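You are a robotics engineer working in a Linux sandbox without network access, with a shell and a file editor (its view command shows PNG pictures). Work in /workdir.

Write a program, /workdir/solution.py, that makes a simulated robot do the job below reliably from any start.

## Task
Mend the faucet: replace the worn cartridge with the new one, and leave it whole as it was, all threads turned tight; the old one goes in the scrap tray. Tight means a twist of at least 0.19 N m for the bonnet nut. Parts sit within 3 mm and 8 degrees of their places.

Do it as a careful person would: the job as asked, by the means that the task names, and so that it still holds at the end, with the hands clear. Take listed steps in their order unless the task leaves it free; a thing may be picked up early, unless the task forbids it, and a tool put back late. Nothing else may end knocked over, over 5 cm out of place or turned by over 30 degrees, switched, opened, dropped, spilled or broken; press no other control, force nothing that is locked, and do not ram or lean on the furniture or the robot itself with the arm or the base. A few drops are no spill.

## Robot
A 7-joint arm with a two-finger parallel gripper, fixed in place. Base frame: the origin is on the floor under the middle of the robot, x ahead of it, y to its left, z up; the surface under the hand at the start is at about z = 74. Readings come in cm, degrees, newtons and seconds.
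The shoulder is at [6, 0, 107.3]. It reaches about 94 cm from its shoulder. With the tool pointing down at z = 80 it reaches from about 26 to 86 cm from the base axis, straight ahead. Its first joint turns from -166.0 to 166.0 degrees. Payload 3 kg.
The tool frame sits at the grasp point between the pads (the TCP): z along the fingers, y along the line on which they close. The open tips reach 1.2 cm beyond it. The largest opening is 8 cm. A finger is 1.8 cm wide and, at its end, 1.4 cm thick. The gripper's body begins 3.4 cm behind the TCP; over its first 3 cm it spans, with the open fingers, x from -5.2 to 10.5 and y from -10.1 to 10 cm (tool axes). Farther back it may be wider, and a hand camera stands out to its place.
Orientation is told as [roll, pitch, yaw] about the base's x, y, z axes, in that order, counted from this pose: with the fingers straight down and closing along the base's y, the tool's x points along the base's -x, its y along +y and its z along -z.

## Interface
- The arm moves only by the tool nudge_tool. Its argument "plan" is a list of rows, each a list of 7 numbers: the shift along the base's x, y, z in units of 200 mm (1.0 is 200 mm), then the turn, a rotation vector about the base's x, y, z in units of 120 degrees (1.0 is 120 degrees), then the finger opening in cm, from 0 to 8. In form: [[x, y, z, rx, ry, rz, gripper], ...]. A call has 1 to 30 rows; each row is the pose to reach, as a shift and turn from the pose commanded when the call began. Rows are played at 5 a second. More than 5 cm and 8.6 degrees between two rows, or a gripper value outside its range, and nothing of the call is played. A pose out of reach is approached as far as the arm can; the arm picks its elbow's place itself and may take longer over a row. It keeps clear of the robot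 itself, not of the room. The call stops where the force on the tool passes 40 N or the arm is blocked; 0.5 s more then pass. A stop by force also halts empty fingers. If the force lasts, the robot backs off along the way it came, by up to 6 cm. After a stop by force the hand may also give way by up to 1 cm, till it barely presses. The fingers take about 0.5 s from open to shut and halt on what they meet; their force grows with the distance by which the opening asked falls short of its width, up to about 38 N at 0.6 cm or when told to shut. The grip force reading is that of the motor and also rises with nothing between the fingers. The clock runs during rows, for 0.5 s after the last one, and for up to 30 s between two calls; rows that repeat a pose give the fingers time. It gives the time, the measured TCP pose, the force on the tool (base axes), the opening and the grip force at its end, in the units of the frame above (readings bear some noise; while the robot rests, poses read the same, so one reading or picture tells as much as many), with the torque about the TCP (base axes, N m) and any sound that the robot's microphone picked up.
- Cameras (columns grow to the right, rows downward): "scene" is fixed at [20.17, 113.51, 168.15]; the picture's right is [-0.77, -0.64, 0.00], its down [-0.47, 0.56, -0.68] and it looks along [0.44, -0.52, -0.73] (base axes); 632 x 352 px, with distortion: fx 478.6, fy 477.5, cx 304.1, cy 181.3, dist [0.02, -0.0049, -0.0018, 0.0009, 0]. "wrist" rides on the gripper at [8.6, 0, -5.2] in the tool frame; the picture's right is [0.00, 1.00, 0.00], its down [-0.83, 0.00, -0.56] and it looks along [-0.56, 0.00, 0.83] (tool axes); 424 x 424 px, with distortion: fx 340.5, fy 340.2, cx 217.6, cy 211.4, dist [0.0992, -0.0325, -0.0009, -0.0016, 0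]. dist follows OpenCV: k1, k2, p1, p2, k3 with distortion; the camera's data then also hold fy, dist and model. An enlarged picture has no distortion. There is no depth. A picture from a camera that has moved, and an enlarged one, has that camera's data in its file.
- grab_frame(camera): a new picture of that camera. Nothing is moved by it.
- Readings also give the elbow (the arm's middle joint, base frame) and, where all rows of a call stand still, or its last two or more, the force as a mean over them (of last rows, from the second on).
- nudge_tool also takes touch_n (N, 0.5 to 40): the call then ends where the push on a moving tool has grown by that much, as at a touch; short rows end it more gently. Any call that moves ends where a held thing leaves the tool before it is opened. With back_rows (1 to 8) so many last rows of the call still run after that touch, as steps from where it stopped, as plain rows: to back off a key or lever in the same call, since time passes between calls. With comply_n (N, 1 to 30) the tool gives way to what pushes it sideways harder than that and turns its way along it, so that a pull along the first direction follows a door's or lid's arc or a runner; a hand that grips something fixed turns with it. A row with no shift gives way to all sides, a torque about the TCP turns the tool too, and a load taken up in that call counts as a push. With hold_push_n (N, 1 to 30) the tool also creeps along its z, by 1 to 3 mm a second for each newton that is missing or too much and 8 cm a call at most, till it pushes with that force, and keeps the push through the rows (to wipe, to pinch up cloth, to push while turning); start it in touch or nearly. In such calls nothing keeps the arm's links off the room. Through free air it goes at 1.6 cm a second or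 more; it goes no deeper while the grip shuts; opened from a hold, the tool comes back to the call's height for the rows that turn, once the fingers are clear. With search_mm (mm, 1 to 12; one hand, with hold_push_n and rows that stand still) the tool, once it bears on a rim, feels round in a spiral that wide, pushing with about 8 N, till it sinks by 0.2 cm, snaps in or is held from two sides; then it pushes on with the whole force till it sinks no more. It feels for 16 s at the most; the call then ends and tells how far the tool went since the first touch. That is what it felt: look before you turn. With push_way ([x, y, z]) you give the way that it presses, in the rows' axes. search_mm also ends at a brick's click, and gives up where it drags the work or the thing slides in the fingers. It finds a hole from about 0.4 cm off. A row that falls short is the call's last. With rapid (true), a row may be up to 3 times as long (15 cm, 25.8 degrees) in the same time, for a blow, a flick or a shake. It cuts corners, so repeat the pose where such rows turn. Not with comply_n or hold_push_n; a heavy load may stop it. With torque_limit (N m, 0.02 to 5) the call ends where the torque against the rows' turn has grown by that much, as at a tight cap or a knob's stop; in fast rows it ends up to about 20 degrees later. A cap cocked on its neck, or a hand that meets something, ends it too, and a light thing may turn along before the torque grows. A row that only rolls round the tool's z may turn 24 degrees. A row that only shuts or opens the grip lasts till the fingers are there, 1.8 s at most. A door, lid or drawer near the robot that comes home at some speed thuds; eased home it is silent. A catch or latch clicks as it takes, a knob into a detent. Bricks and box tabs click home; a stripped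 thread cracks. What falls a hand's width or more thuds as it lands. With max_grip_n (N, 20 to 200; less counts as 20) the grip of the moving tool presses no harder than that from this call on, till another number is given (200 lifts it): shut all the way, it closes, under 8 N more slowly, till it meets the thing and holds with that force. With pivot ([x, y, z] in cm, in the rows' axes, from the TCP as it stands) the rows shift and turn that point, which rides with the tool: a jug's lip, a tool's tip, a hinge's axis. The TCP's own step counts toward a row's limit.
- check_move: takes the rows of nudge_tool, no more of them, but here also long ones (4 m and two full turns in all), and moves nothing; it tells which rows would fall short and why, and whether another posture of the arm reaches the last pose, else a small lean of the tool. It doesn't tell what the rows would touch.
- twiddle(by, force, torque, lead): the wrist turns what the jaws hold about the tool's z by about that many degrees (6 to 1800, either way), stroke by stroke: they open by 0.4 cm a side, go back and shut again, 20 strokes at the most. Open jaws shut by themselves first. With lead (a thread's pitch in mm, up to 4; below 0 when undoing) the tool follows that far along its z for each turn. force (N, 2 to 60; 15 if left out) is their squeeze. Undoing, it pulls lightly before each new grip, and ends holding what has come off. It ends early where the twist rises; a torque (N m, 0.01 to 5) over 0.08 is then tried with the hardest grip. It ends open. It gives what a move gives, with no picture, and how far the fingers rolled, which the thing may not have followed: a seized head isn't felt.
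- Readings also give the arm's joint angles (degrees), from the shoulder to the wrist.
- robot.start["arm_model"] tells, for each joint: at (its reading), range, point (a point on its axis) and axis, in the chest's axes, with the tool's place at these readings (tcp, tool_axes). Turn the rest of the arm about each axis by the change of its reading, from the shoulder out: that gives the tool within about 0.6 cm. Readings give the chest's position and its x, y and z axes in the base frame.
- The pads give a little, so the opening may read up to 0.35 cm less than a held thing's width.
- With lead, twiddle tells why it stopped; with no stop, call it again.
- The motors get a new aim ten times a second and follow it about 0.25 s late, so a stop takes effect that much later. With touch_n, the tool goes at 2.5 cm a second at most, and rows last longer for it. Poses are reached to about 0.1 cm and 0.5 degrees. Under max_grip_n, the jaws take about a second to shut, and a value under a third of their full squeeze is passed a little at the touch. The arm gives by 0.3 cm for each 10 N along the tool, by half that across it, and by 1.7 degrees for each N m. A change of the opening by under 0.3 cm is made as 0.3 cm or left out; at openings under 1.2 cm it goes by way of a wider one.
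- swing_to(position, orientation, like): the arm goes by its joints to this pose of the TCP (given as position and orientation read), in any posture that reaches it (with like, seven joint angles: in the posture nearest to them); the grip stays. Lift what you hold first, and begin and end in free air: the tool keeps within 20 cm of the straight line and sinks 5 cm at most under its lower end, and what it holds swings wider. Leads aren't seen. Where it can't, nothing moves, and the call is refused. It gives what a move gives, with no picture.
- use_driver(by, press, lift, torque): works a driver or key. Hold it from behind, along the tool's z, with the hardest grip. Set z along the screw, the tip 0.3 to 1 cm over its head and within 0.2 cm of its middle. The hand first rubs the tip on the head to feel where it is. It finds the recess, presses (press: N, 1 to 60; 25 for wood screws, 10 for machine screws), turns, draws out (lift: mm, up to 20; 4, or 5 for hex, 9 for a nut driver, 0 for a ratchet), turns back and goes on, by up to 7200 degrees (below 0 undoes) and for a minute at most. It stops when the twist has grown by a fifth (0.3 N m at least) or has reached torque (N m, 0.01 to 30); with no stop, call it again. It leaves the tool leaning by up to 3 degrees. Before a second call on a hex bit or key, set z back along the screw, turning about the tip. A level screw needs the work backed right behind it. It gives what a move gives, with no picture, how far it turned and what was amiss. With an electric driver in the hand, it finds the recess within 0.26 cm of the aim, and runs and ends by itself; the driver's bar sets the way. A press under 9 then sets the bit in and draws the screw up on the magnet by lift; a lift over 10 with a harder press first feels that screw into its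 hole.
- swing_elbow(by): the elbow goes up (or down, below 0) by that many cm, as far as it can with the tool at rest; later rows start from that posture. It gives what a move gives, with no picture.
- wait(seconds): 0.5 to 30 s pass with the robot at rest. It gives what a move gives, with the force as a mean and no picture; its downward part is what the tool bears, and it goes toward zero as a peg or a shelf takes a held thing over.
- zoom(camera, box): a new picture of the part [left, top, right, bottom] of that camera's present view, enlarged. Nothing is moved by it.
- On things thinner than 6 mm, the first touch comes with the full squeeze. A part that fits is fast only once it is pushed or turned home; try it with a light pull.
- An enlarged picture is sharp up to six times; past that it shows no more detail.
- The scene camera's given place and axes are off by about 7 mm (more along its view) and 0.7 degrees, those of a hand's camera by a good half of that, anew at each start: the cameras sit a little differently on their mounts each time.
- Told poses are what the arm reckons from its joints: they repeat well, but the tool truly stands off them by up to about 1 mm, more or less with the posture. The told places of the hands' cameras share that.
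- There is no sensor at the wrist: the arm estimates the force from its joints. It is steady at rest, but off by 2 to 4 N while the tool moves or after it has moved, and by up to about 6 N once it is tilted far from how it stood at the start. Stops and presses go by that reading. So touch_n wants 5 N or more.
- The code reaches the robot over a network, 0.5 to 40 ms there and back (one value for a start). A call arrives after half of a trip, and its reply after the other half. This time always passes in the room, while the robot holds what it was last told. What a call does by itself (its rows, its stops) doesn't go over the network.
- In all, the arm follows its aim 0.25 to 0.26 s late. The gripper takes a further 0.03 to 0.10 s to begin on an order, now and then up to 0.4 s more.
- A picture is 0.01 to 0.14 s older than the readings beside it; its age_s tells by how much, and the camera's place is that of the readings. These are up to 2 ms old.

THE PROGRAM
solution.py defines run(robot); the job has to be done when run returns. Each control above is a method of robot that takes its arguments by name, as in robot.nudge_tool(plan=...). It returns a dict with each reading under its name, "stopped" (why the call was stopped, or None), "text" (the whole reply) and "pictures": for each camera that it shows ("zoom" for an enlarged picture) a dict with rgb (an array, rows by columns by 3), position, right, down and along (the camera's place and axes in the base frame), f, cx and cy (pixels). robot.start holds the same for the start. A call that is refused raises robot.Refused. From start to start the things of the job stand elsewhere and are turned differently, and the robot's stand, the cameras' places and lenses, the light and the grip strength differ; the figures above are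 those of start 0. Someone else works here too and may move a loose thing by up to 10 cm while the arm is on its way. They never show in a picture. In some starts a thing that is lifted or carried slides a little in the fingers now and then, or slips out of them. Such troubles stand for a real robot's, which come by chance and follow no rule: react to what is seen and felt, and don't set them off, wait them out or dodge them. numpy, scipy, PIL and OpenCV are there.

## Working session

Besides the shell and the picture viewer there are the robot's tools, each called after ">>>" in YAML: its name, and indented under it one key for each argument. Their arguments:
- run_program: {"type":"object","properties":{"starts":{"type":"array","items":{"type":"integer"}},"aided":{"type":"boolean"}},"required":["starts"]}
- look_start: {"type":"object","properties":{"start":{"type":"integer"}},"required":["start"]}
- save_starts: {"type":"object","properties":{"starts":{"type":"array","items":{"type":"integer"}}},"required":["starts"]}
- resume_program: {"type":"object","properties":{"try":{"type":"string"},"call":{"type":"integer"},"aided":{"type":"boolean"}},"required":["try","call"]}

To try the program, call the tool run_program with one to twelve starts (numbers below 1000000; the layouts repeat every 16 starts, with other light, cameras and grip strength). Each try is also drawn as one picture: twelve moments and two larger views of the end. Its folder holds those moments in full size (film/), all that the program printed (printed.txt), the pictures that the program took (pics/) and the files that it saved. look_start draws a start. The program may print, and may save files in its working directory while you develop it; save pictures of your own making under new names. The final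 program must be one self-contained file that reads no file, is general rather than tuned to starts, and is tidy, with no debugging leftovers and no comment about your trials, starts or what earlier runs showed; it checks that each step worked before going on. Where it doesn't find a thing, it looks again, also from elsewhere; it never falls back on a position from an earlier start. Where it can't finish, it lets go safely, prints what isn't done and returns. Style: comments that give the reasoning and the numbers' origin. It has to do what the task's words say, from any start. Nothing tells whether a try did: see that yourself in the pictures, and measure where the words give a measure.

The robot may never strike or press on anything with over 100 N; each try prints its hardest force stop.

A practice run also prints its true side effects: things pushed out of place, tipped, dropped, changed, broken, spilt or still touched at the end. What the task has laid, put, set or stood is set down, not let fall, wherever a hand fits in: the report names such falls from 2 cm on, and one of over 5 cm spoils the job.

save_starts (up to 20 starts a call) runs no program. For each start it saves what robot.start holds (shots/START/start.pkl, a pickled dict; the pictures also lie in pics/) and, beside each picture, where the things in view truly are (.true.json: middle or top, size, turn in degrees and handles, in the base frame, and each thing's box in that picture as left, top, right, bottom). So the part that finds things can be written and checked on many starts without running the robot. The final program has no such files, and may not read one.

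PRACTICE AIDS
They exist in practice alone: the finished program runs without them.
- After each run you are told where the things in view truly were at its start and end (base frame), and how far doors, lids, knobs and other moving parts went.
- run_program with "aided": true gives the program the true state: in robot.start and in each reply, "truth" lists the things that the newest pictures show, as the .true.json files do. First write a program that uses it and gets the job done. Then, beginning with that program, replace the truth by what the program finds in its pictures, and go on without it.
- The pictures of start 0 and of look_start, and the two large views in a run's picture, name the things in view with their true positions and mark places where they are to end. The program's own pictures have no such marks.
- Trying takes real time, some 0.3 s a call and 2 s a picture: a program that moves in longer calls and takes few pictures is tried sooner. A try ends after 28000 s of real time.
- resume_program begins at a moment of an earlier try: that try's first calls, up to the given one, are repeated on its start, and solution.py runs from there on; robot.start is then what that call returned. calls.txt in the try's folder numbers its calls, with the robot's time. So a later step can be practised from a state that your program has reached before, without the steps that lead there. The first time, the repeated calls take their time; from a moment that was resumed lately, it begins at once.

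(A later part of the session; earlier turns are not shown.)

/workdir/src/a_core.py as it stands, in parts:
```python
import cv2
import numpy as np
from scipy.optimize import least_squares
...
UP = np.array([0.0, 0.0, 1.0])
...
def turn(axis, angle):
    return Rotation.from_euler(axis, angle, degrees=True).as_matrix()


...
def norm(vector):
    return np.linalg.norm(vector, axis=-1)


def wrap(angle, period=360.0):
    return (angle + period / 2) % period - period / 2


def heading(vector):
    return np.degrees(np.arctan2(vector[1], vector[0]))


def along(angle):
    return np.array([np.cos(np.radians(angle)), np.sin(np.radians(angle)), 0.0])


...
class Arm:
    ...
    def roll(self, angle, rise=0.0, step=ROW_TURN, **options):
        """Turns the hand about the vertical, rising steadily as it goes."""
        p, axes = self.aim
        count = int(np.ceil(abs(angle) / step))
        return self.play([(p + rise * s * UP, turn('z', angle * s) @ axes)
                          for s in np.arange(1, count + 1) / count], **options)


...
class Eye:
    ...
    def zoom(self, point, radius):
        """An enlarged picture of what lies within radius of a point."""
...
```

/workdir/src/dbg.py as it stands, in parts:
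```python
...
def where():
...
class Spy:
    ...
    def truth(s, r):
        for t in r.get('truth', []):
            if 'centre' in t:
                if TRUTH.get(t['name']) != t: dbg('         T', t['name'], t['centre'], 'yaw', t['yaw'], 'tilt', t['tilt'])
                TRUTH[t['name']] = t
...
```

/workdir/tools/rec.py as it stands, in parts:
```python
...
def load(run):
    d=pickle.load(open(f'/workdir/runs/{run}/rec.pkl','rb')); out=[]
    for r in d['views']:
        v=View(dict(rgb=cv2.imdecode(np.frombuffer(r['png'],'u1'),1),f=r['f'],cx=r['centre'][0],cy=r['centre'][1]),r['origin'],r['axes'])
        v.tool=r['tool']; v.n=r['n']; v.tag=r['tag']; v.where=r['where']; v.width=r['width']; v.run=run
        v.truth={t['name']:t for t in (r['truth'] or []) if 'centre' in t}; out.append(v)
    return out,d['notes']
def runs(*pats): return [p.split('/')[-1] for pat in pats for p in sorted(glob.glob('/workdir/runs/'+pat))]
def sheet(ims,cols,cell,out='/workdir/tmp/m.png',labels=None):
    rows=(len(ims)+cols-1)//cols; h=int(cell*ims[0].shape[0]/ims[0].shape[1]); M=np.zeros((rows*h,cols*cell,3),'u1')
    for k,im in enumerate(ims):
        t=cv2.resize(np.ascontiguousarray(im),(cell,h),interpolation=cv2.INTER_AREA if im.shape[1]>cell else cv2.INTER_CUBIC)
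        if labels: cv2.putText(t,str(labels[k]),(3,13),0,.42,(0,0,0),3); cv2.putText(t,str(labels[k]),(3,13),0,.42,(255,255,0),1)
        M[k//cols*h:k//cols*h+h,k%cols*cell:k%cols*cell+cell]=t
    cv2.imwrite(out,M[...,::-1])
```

View /workdir/tmp/m.png

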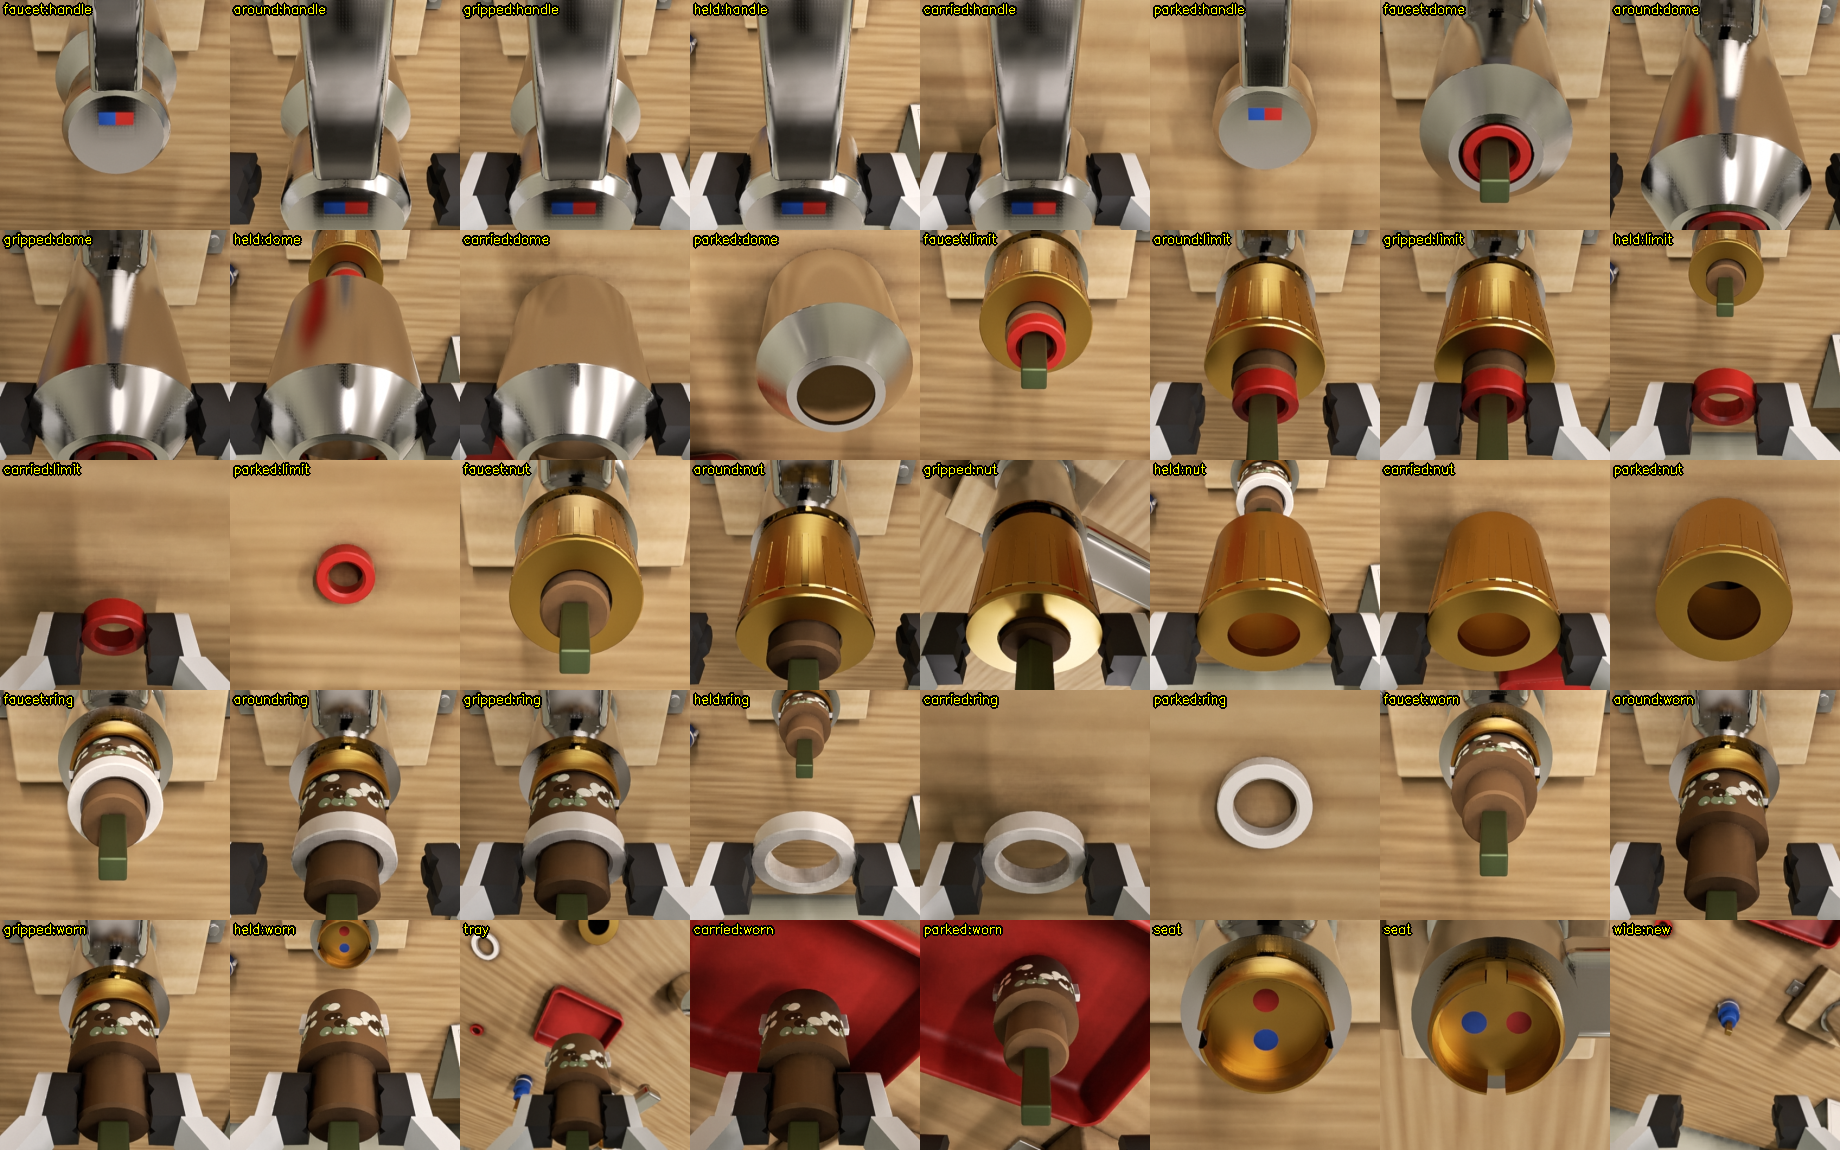

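View /workdir/tmp/m2.png

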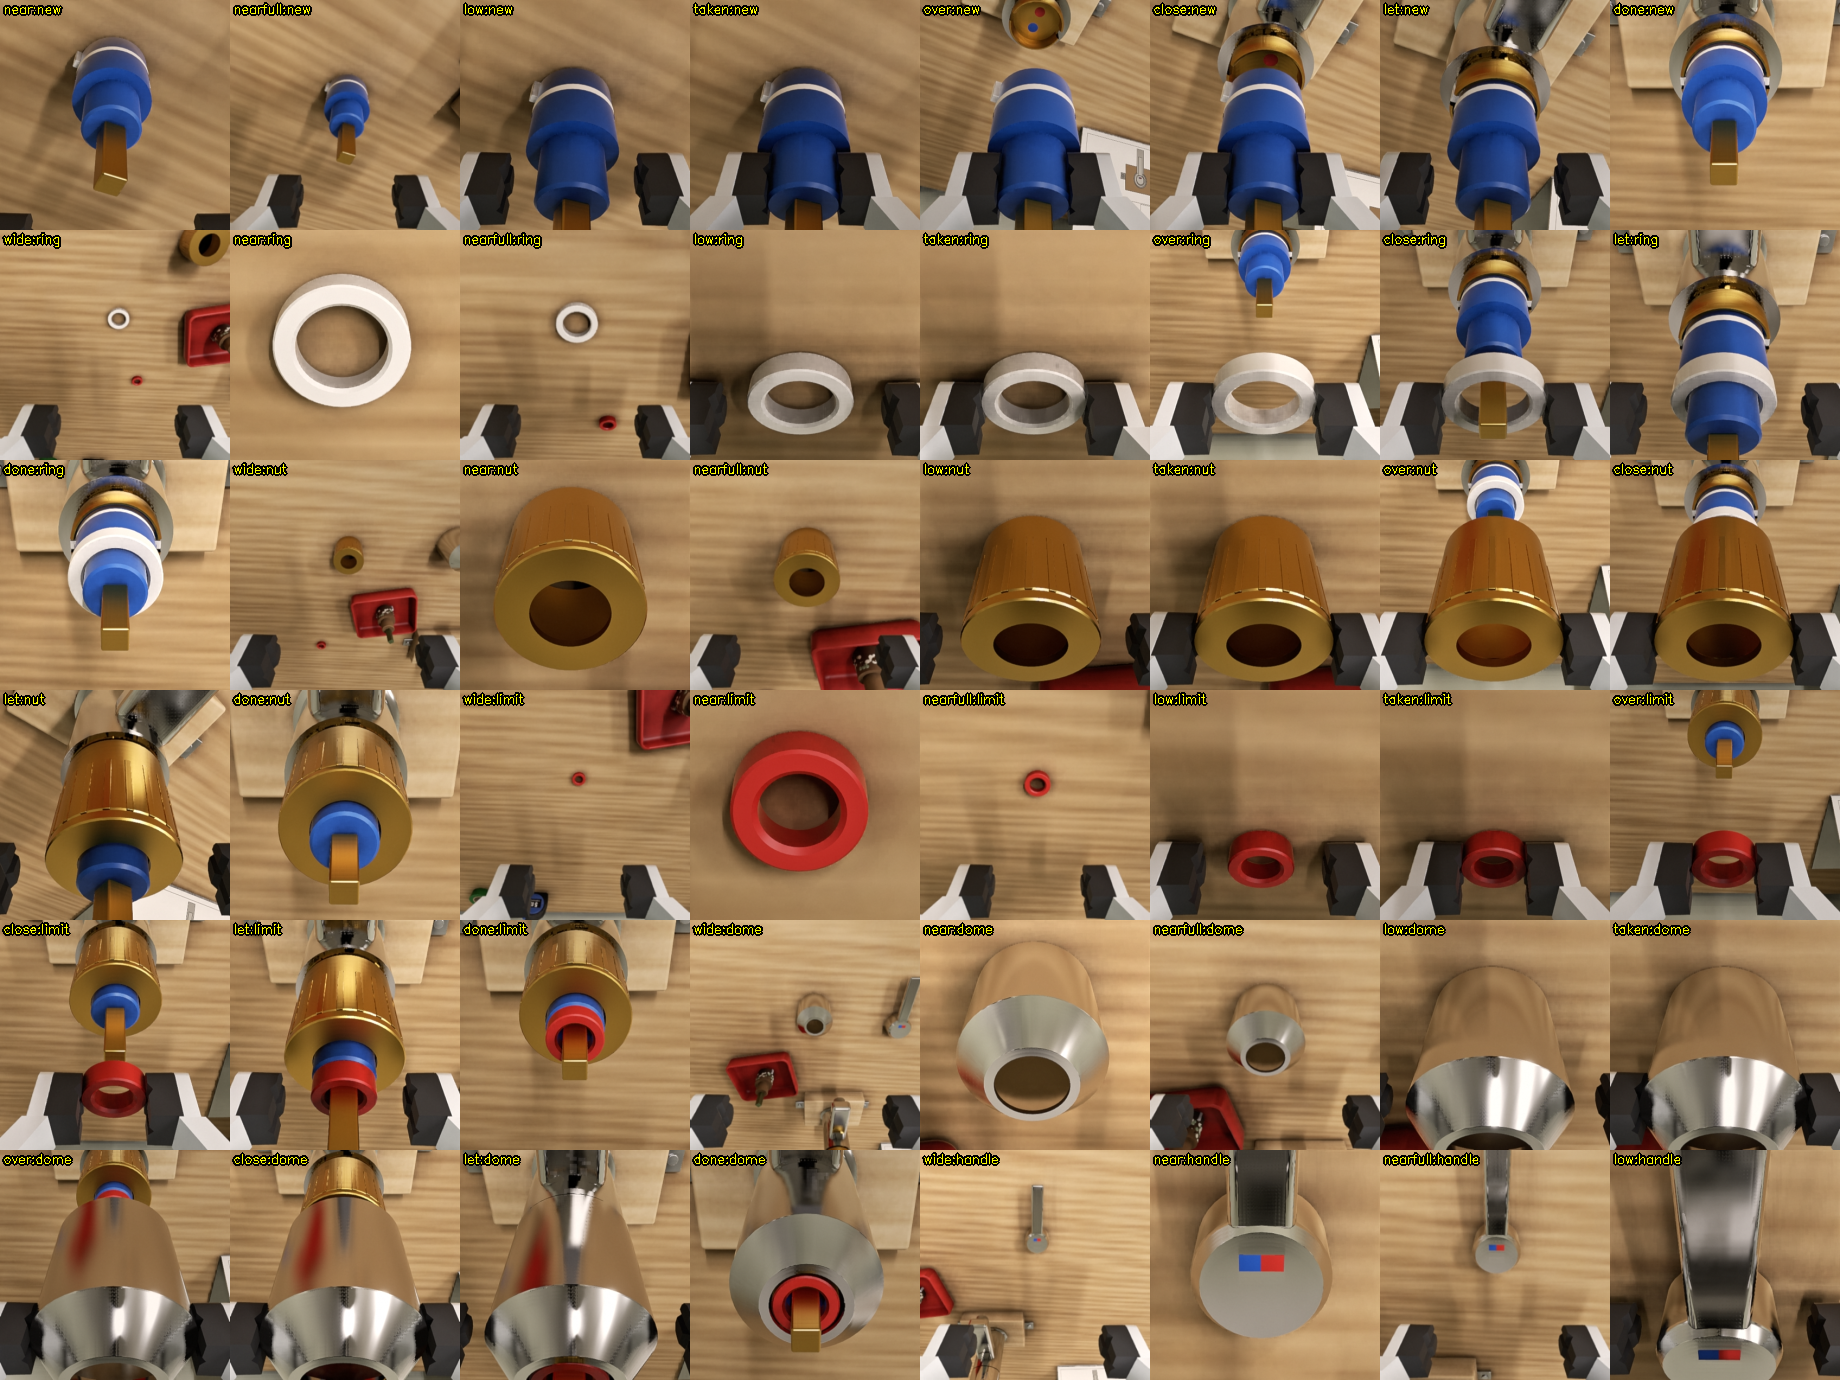

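```bash
cd /workdir && ls runs/024_start52 runs/024_start52/film | head -40; cat runs/024_start52/printed.txt | head -40; cat > tmp/a.py <<'E'
exec(open('/workdir/tools/rec.py').read())
ims=[];L=[]
for r in runs('024*'):
    V,N=load(r)
    for v in V:
        if v.tag in('lost',): ims.append(v.rgb); L.append(r[4:]+' '+v.tag)
sheet(ims,5,360,labels=L)
E
python3 tmp/a.py
```

```text
runs/024_start52:
calls.txt
film
film.png
log.txt
pics
printed.txt
rec.pkl
solution.py

runs/024_start52/film:
00_0s.png
01_26s.png
02_55s.png
03_78s.png
04_102s.png
05_129s.png
06_171s.png
07_219s.png
08_269s.png
09_333s.png
10_438s.png
11_526s.png
new 1.06; ring 2.58; nut 4.24; strokes 1 -27; T [-0.04 -0.16 -0.05 -0.11 -0.02 -0.06 -0.08 -0.03 -0.12 -0.17 -0.15 -0.16]; limit -0.49; False 33.9 dome 3.53; handle -0.50; 
```

View /workdir/tmp/m.png

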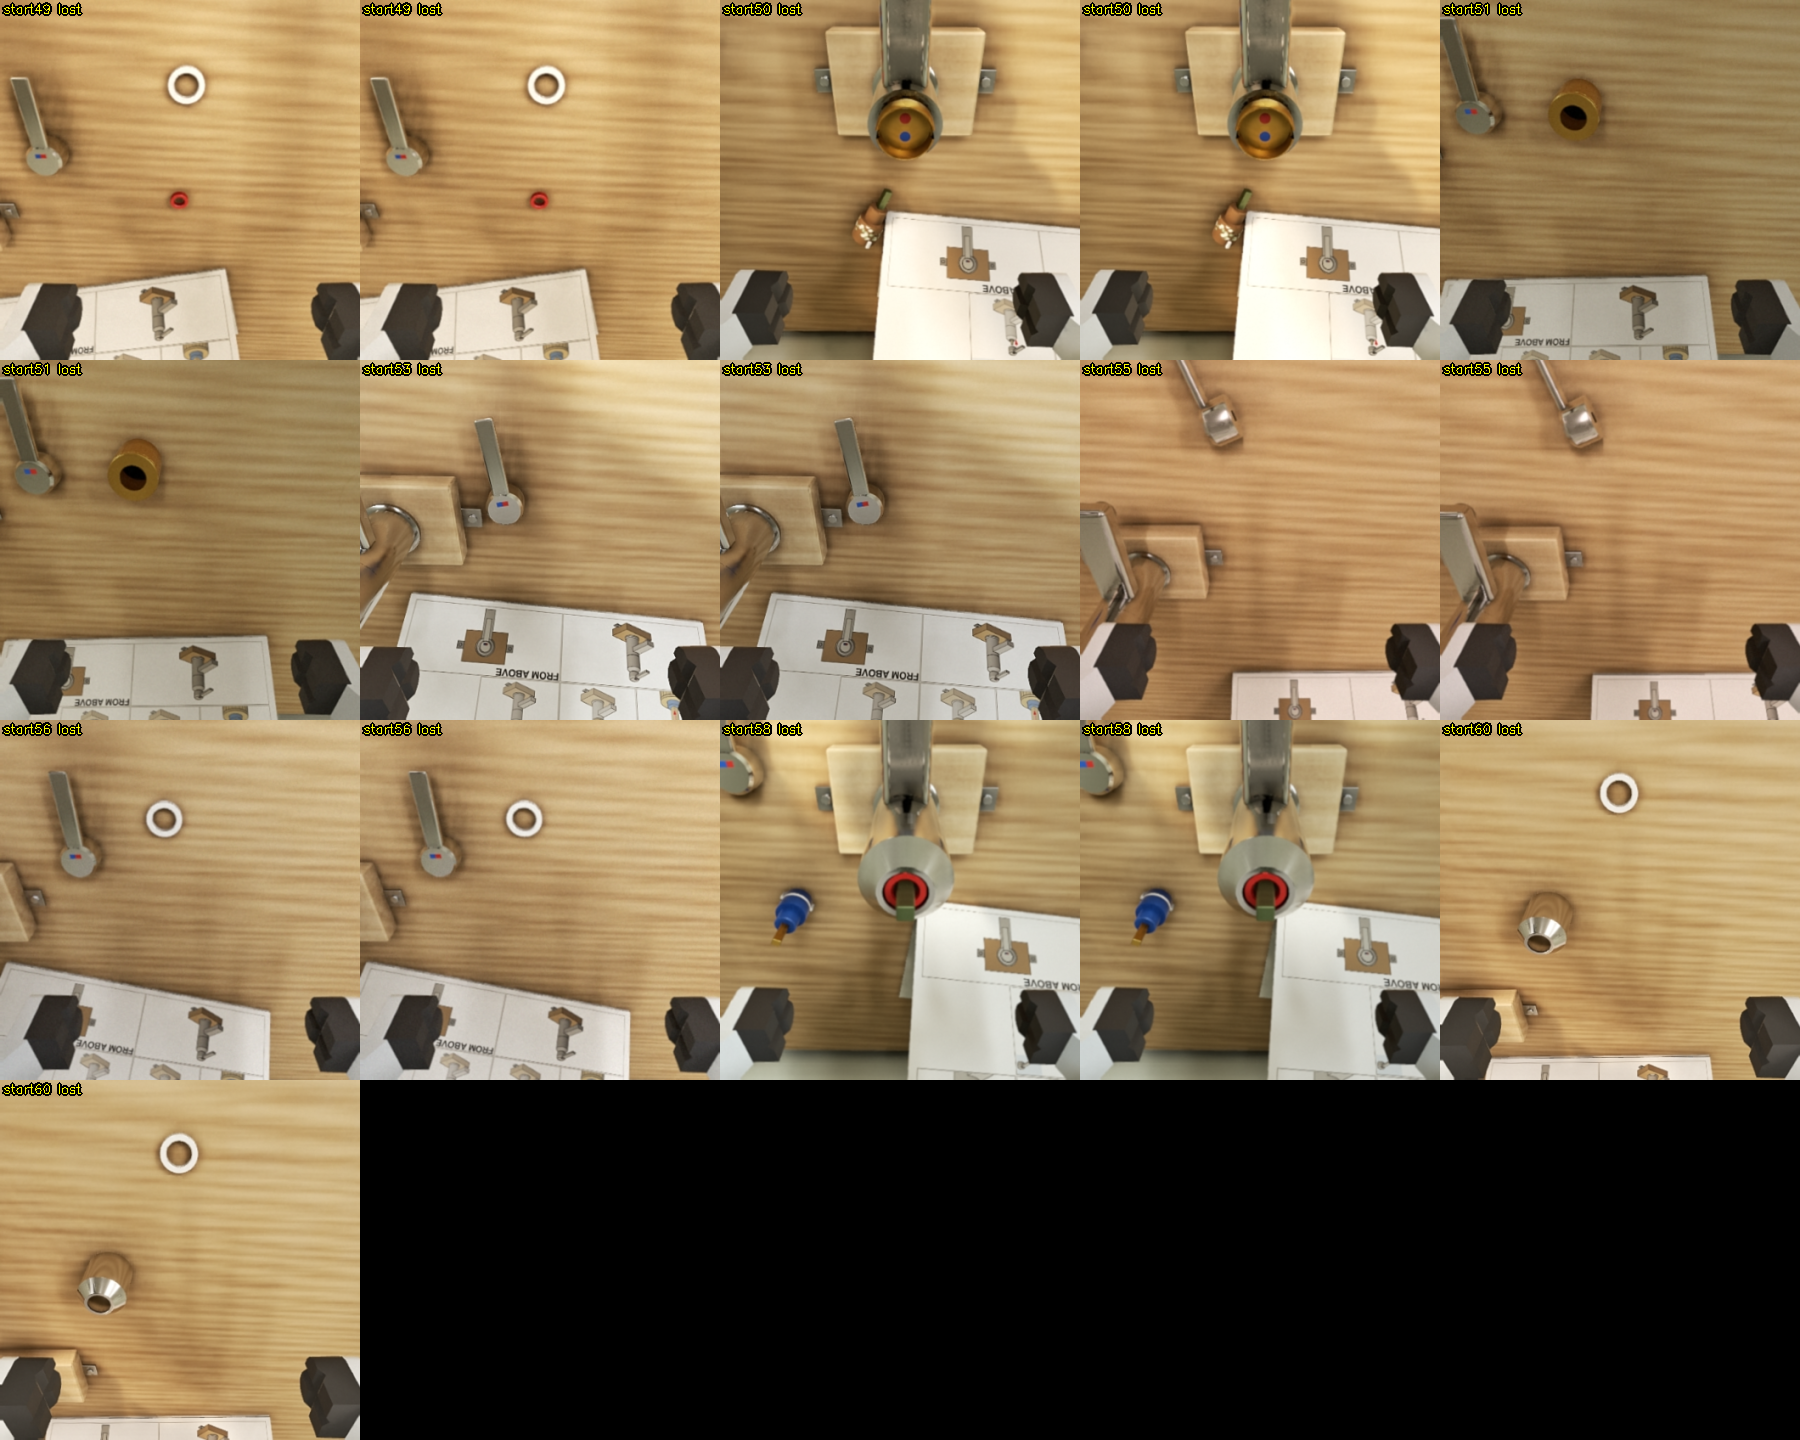

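View /workdir/start0/pics/000_scene.png

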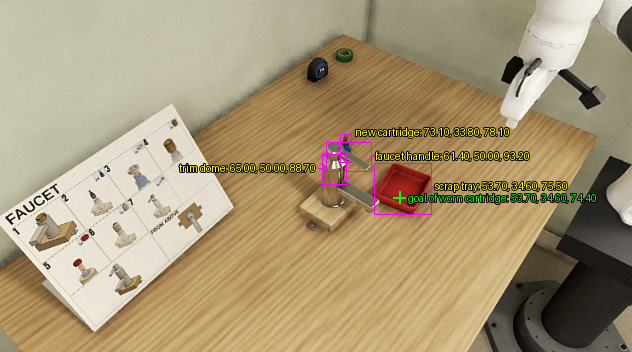

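```bash
cd /workdir && ls runs/002_start0/pics runs/003_start0/pics runs/004_start0/pics | head -60; ls tmp | head -50; cat shots/0/*.true.json 2>/dev/null | head -50; ls shots shots/* | head -30
```

```text
runs/002_start0/pics:
000_scene.json
000_scene.png
000_wrist.json
000_wrist.png
001_zoom.json
001_zoom.png
002_zoom.json
002_zoom.png
003_zoom.json
003_zoom.png
004_zoom.json
004_zoom.png
005_zoom.json
005_zoom.png
006_zoom.json
006_zoom.png
007_zoom.json
007_zoom.png
008_zoom.json
008_zoom.png
009_zoom.json
009_zoom.png
010_zoom.json
010_zoom.png
011_zoom.json
011_zoom.png

runs/003_start0/pics:
000_scene.json
000_scene.png
000_wrist.json
000_wrist.png
003_wrist.json
003_wrist.png
004_zoom.json
004_zoom.png
005_zoom.json
005_zoom.png
006_zoom.json
006_zoom.png
007_zoom.json
007_zoom.png
008_zoom.json
008_zoom.png
009_zoom.json
009_zoom.png

runs/004_start0/pics:
003_wrist.json
003_wrist.png
004_zoom.json
004_zoom.png
005_zoom.json
005_zoom.png
006_zoom.json
006_zoom.png
007_zoom.json
007_zoom.png
008_zoom.json
a.py
b.py
c.py
cal.py
h.py
m.png
m2.png
s.py
shots:
0
1
10
11
12
13
14
15
2
3
4
5
6
7
8
9

shots/0:
pics
start.pkl

shots/1:
pics
start.pkl

shots/10:
pics
start.pkl
```

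```bash
cd /workdir && cat shots/0/pics/*scene*.true.json | tr -d ' \n' | head -c 1500; cat > tmp/a.py <<'E'
exec(open('/workdir/tools/rec.py').read())
ims=[cv2.imread(p)[...,::-1] for p in sorted(glob.glob('runs/002_start0/pics/*zoom.png'))]
sheet(ims,3,630)
E
python3 tmp/a.py
```

```text
{"time_s":0.0,"things":[{"name":"newcartridge","centre":[73.1,33.8,78.1],"size":[4.0,3.5,8.2],"yaw":94.0,"tilt":0,"foot_top_z":[74.0,82.2],"box":[340,134,351,162]},{"name":"faucethandle","centre":[61.4,50.0,93.2],"size":[4.0,11.2,2.7],"yaw":-90.0,"tilt":3,"foot_top_z":[91.6,94.9],"box":[326,142,371,171]},{"name":"trimdome","centre":[65.0,50.0,88.7],"size":[5.5,5.5,6.4],"yaw":-90.0,"tilt":0,"foot_top_z":[85.5,91.9],"box":[322,154,346,184]},{"name":"scraptray","top":[53.7,34.6,74.4],"size":[12.2,10.2],"yaw":100.0},{"name":"scraptray","centre":[53.7,34.6,75.5],"size":[13.0,11.0,3.0],"yaw":100.0,"tilt":0,"foot_top_z":[74.0,77.0],"box":[374,163,431,214]}]}
```

View /workdir/tmp/m.png

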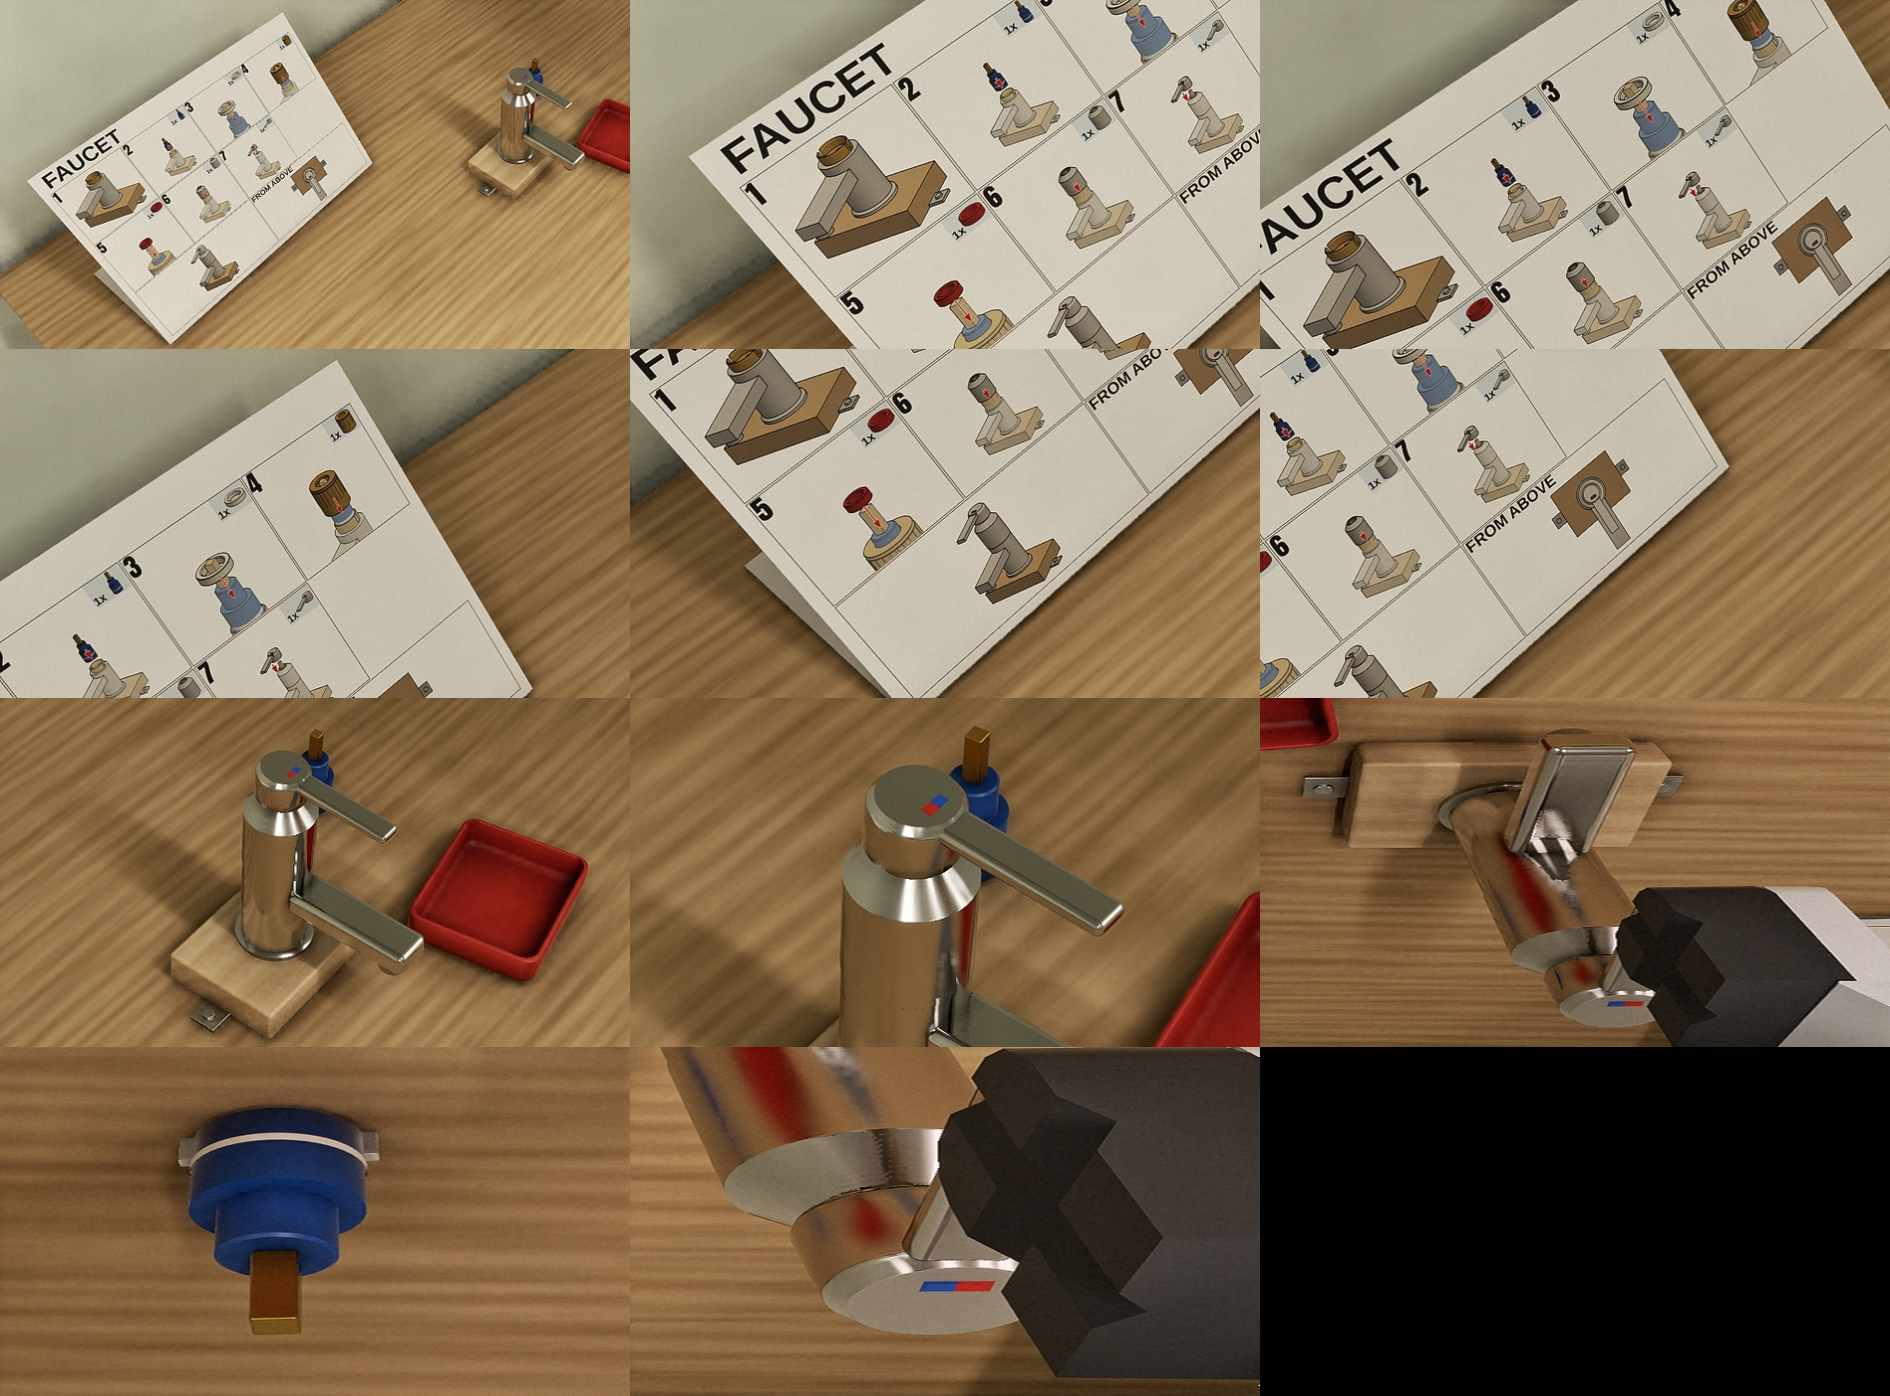

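```bash
cd /workdir && cat > tmp/a.py <<'E'
exec(open('/workdir/tools/rec.py').read())
for r in runs('022*','024*'):
    V,N=load(r)
    w=[v for v in V if v.tag=='around:worn' or v.tag=='faucet:worn']; d=[v for v in V if v.tag=='done:new']
    if d: print(r, 'psi %.0f'%wrap(N['psi']), 'worn', w[0].truth['worn cartridge']['yaw'], 'new', d[0].truth['new cartridge']['yaw'], d[0].truth['new cartridge']['foot_top_z'])
E
python3 tmp/a.py
```

```text
022_start48 psi -0 worn -90.0 new 90.0 [85.7, 93.9]
024_start49 psi 90 worn 0.0 new 1.0 [85.7, 93.9]
024_start51 psi 45 worn -45.0 new -45.0 [85.7, 93.9]
024_start52 psi 0 worn -90.0 new 90.0 [85.4, 94.9]
024_start53 psi 90 worn 0.0 new 0.0 [85.7, 93.9]
024_start54 psi 90 worn 0.0 new 180.0 [85.7, 93.9]
024_start55 psi 0 worn -90.0 new -90.0 [85.7, 93.9]
024_start57 psi -0 worn -90.0 new 90.0 [85.7, 93.9]
024_start59 psi 1 worn -90.0 new -89.0 [85.7, 93.9]
024_start60 psi 0 worn -90.0 new 90.0 [85.7, 93.9]
```

```bash
cd /workdir && grep -h " T worn" runs/024_start50/log.txt | tail -2; grep -h " T faucet handle" runs/024_start55/log.txt | tail -3; cat > src/d_parts.py <<'E'


# ------------------------------------------------------------ shapes of parts

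SPACING = 0.25      # between the points that stand for an edge
SKIN = 0.04         # a ray has to run this deep in a body to count as blocked


def circle(radius, z):
    """Points on a level circle, and the directions out from its middle."""
    outward = along(np.linspace(0, 360, int(2 * np.pi * radius / SPACING) + 4, endpoint=False))
    return radius * outward + z * UP, outward


def stretch(a, b):
    """Points along a straight edge, and its direction at each."""
    count = max(1, round(norm(b - a) / SPACING))
    points = a + (b - a) * ((np.arange(count) + 0.5) / count)[:, None]
    return points, np.tile((b - a) / norm(b - a), (count, 1))


class Shape:
    """A body turned from an outline of (radius, height) pairs, with boxes fixed to it.

    The outline runs outward along the foot, then up. A box is two opposite corners."""

    def __init__(self, outline, boxes=()):
        self.outline = np.array(outline, float)
        self.boxes = np.array(boxes, float).reshape(-1, 2, 3)
        self.radius = self.outline[:, 0].max()
        self.height = max([self.outline[:, 1].max(), *self.boxes[:, 1, 2]])
        self.middle = self.height / 2 * UP
        self.walls = list(zip(self.outline, np.roll(self.outline, -1, 0)))

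        self.section = np.zeros((int(self.height / SKIN) + 4, int(self.radius / SKIN) + 3), np.uint8)
        cv2.fillPoly(self.section, [np.rint(self.outline / SKIN + [0, 1]).astype(np.int32)], 1)
        self.section = cv2.erode(self.section, np.ones((3, 3), np.uint8)).astype(bool)

        edges = [circle(*corner) for corner in self.outline if corner[0] > 0]
        edges = [(points, np.cross(UP, outward)) for points, outward in edges]
        skin = [circle(*(a + (b - a) * share))[0][::3] for a, b in self.walls if max(a[0], b[0]) > 0
                for share in np.arange(0.25, norm(b - a), 0.6) / norm(b - a)]
        for low, high in self.boxes:
            corners = [np.where(pick, high, low) for pick in np.ndindex(2, 2, 2)]
            edges += [stretch(a, b) for a, b in combinations(corners, 2) if np.count_nonzero(a - b) == 1]
            for axis, side in np.ndindex(3, 2):
                face = np.array([low, high])
                face[:, axis] = face[side, axis]
                skin.append(stretch(*face)[0][1:-1])
        self.creases = [np.vstack(column) for column in zip(*edges)]
        self.skin = np.vstack(skin)
        self.points = np.vstack([self.creases[0], self.skin])

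    def contains(self, points):
        rows, columns = self.section.shape
        row = np.clip(points[..., 2] / SKIN + 1.5, 0, rows - 1).astype(int)
        column = np.minimum(np.hypot(points[..., 0], points[..., 1]) / SKIN + 0.5, columns - 1).astype(int)
        inside = self.section[row, column]
        for low, high in self.boxes:
            inside |= ((points > low + SKIN) & (points < high - SKIN)).all(-1)
        return inside

    def edges(self, camera):
        """Creases, and the lines where round walls turn away from a camera (in the body's axes)."""
        edges = [self.creases]
        for a, b in self.walls:
            if b[1] - a[1] > SPACING:
                grazing = (a[0] + (camera[2] - a[1]) * (b[0] - a[0]) / (b[1] - a[1])) / (norm(camera[:2]) + 1e-9)
                for side in (-1, 1) if abs(grazing) < 1 else ():
                    outward = along(heading(camera) + side * np.degrees(np.arccos(grazing)))
                    edges.append(stretch(a[0] * outward + a[1] * UP, b[0] * outward + b[1] * UP))
        return [np.vstack(column) for column in zip(*edges)]
E
python3 - <<'E'
s=open('/workdir/src/a_core.py').read()
s=s.replace("import cv2\n","from itertools import combinations\n\nimport cv2\n",1)
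s=s.replace("""    return np.array([np.cos(np.radians(angle)), np.sin(np.radians(angle)), 0.0])
""","""    angle = np.radians(angle)
    return np.stack([np.cos(angle), np.sin(angle), 0 * angle], -1)
""")
open('/workdir/src/a_core.py','w').write(s)
E
cat > tools/prof.py <<'E'
exec(open('/workdir/tools/rec.py').read())
NAME=dict(handle='faucet handle',dome='trim dome',limit='limit ring',nut='bonnet nut',ring='pressure ring',worn='worn cartridge',new='new cartridge')
H=dict(handle=2.7,dome=6.4,limit=.8,nut=4.7,ring=.8,worn=8.2,new=8.2)
def true_pose(v,k):
    t=v.truth.get(NAME[k])
    if t is None: return None
    c=np.array(t['centre'],float); yaw=t['yaw']
    if k=='handle': c=c-3.6*along(yaw-90); yaw-=90
    return c-UP*H[k]/2, turn('z',yaw), t['tilt']
ALL=[]
def everything():
    if not ALL:
        for r in runs('022*','024*'):
            V,N=load(r)
            for v in V: v.N=N
            ALL.extend(V)
    return ALL
E
cat > tmp/a.py <<'E'
exec(open('/workdir/tools/prof.py').read())
V,N=load('024_start57')
T=['near:handle','parked:handle','faucet:handle','low:handle','near:dome','parked:dome','faucet:dome','close:dome','near:new','low:new','done:new','close:new']
sheet([[v for v in V if v.tag==t][0].rgb for t in T],4,480,labels=T)
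E
python3 tmp/a.py
```

```text
         T worn cartridge [70.4, 30.0, 82.8] yaw 178.0 tilt 157
         T worn cartridge [81.9, 31.2, 75.7] yaw -98.0 tilt 96
         T faucet handle [45.3, 55.1, 75.3] yaw -90.0 tilt 0
         T faucet handle [44.2, 49.3, 75.6] yaw 23.0 tilt 90
         T faucet handle [44.2, 49.3, 75.6] yaw 23.0 tilt 90
```

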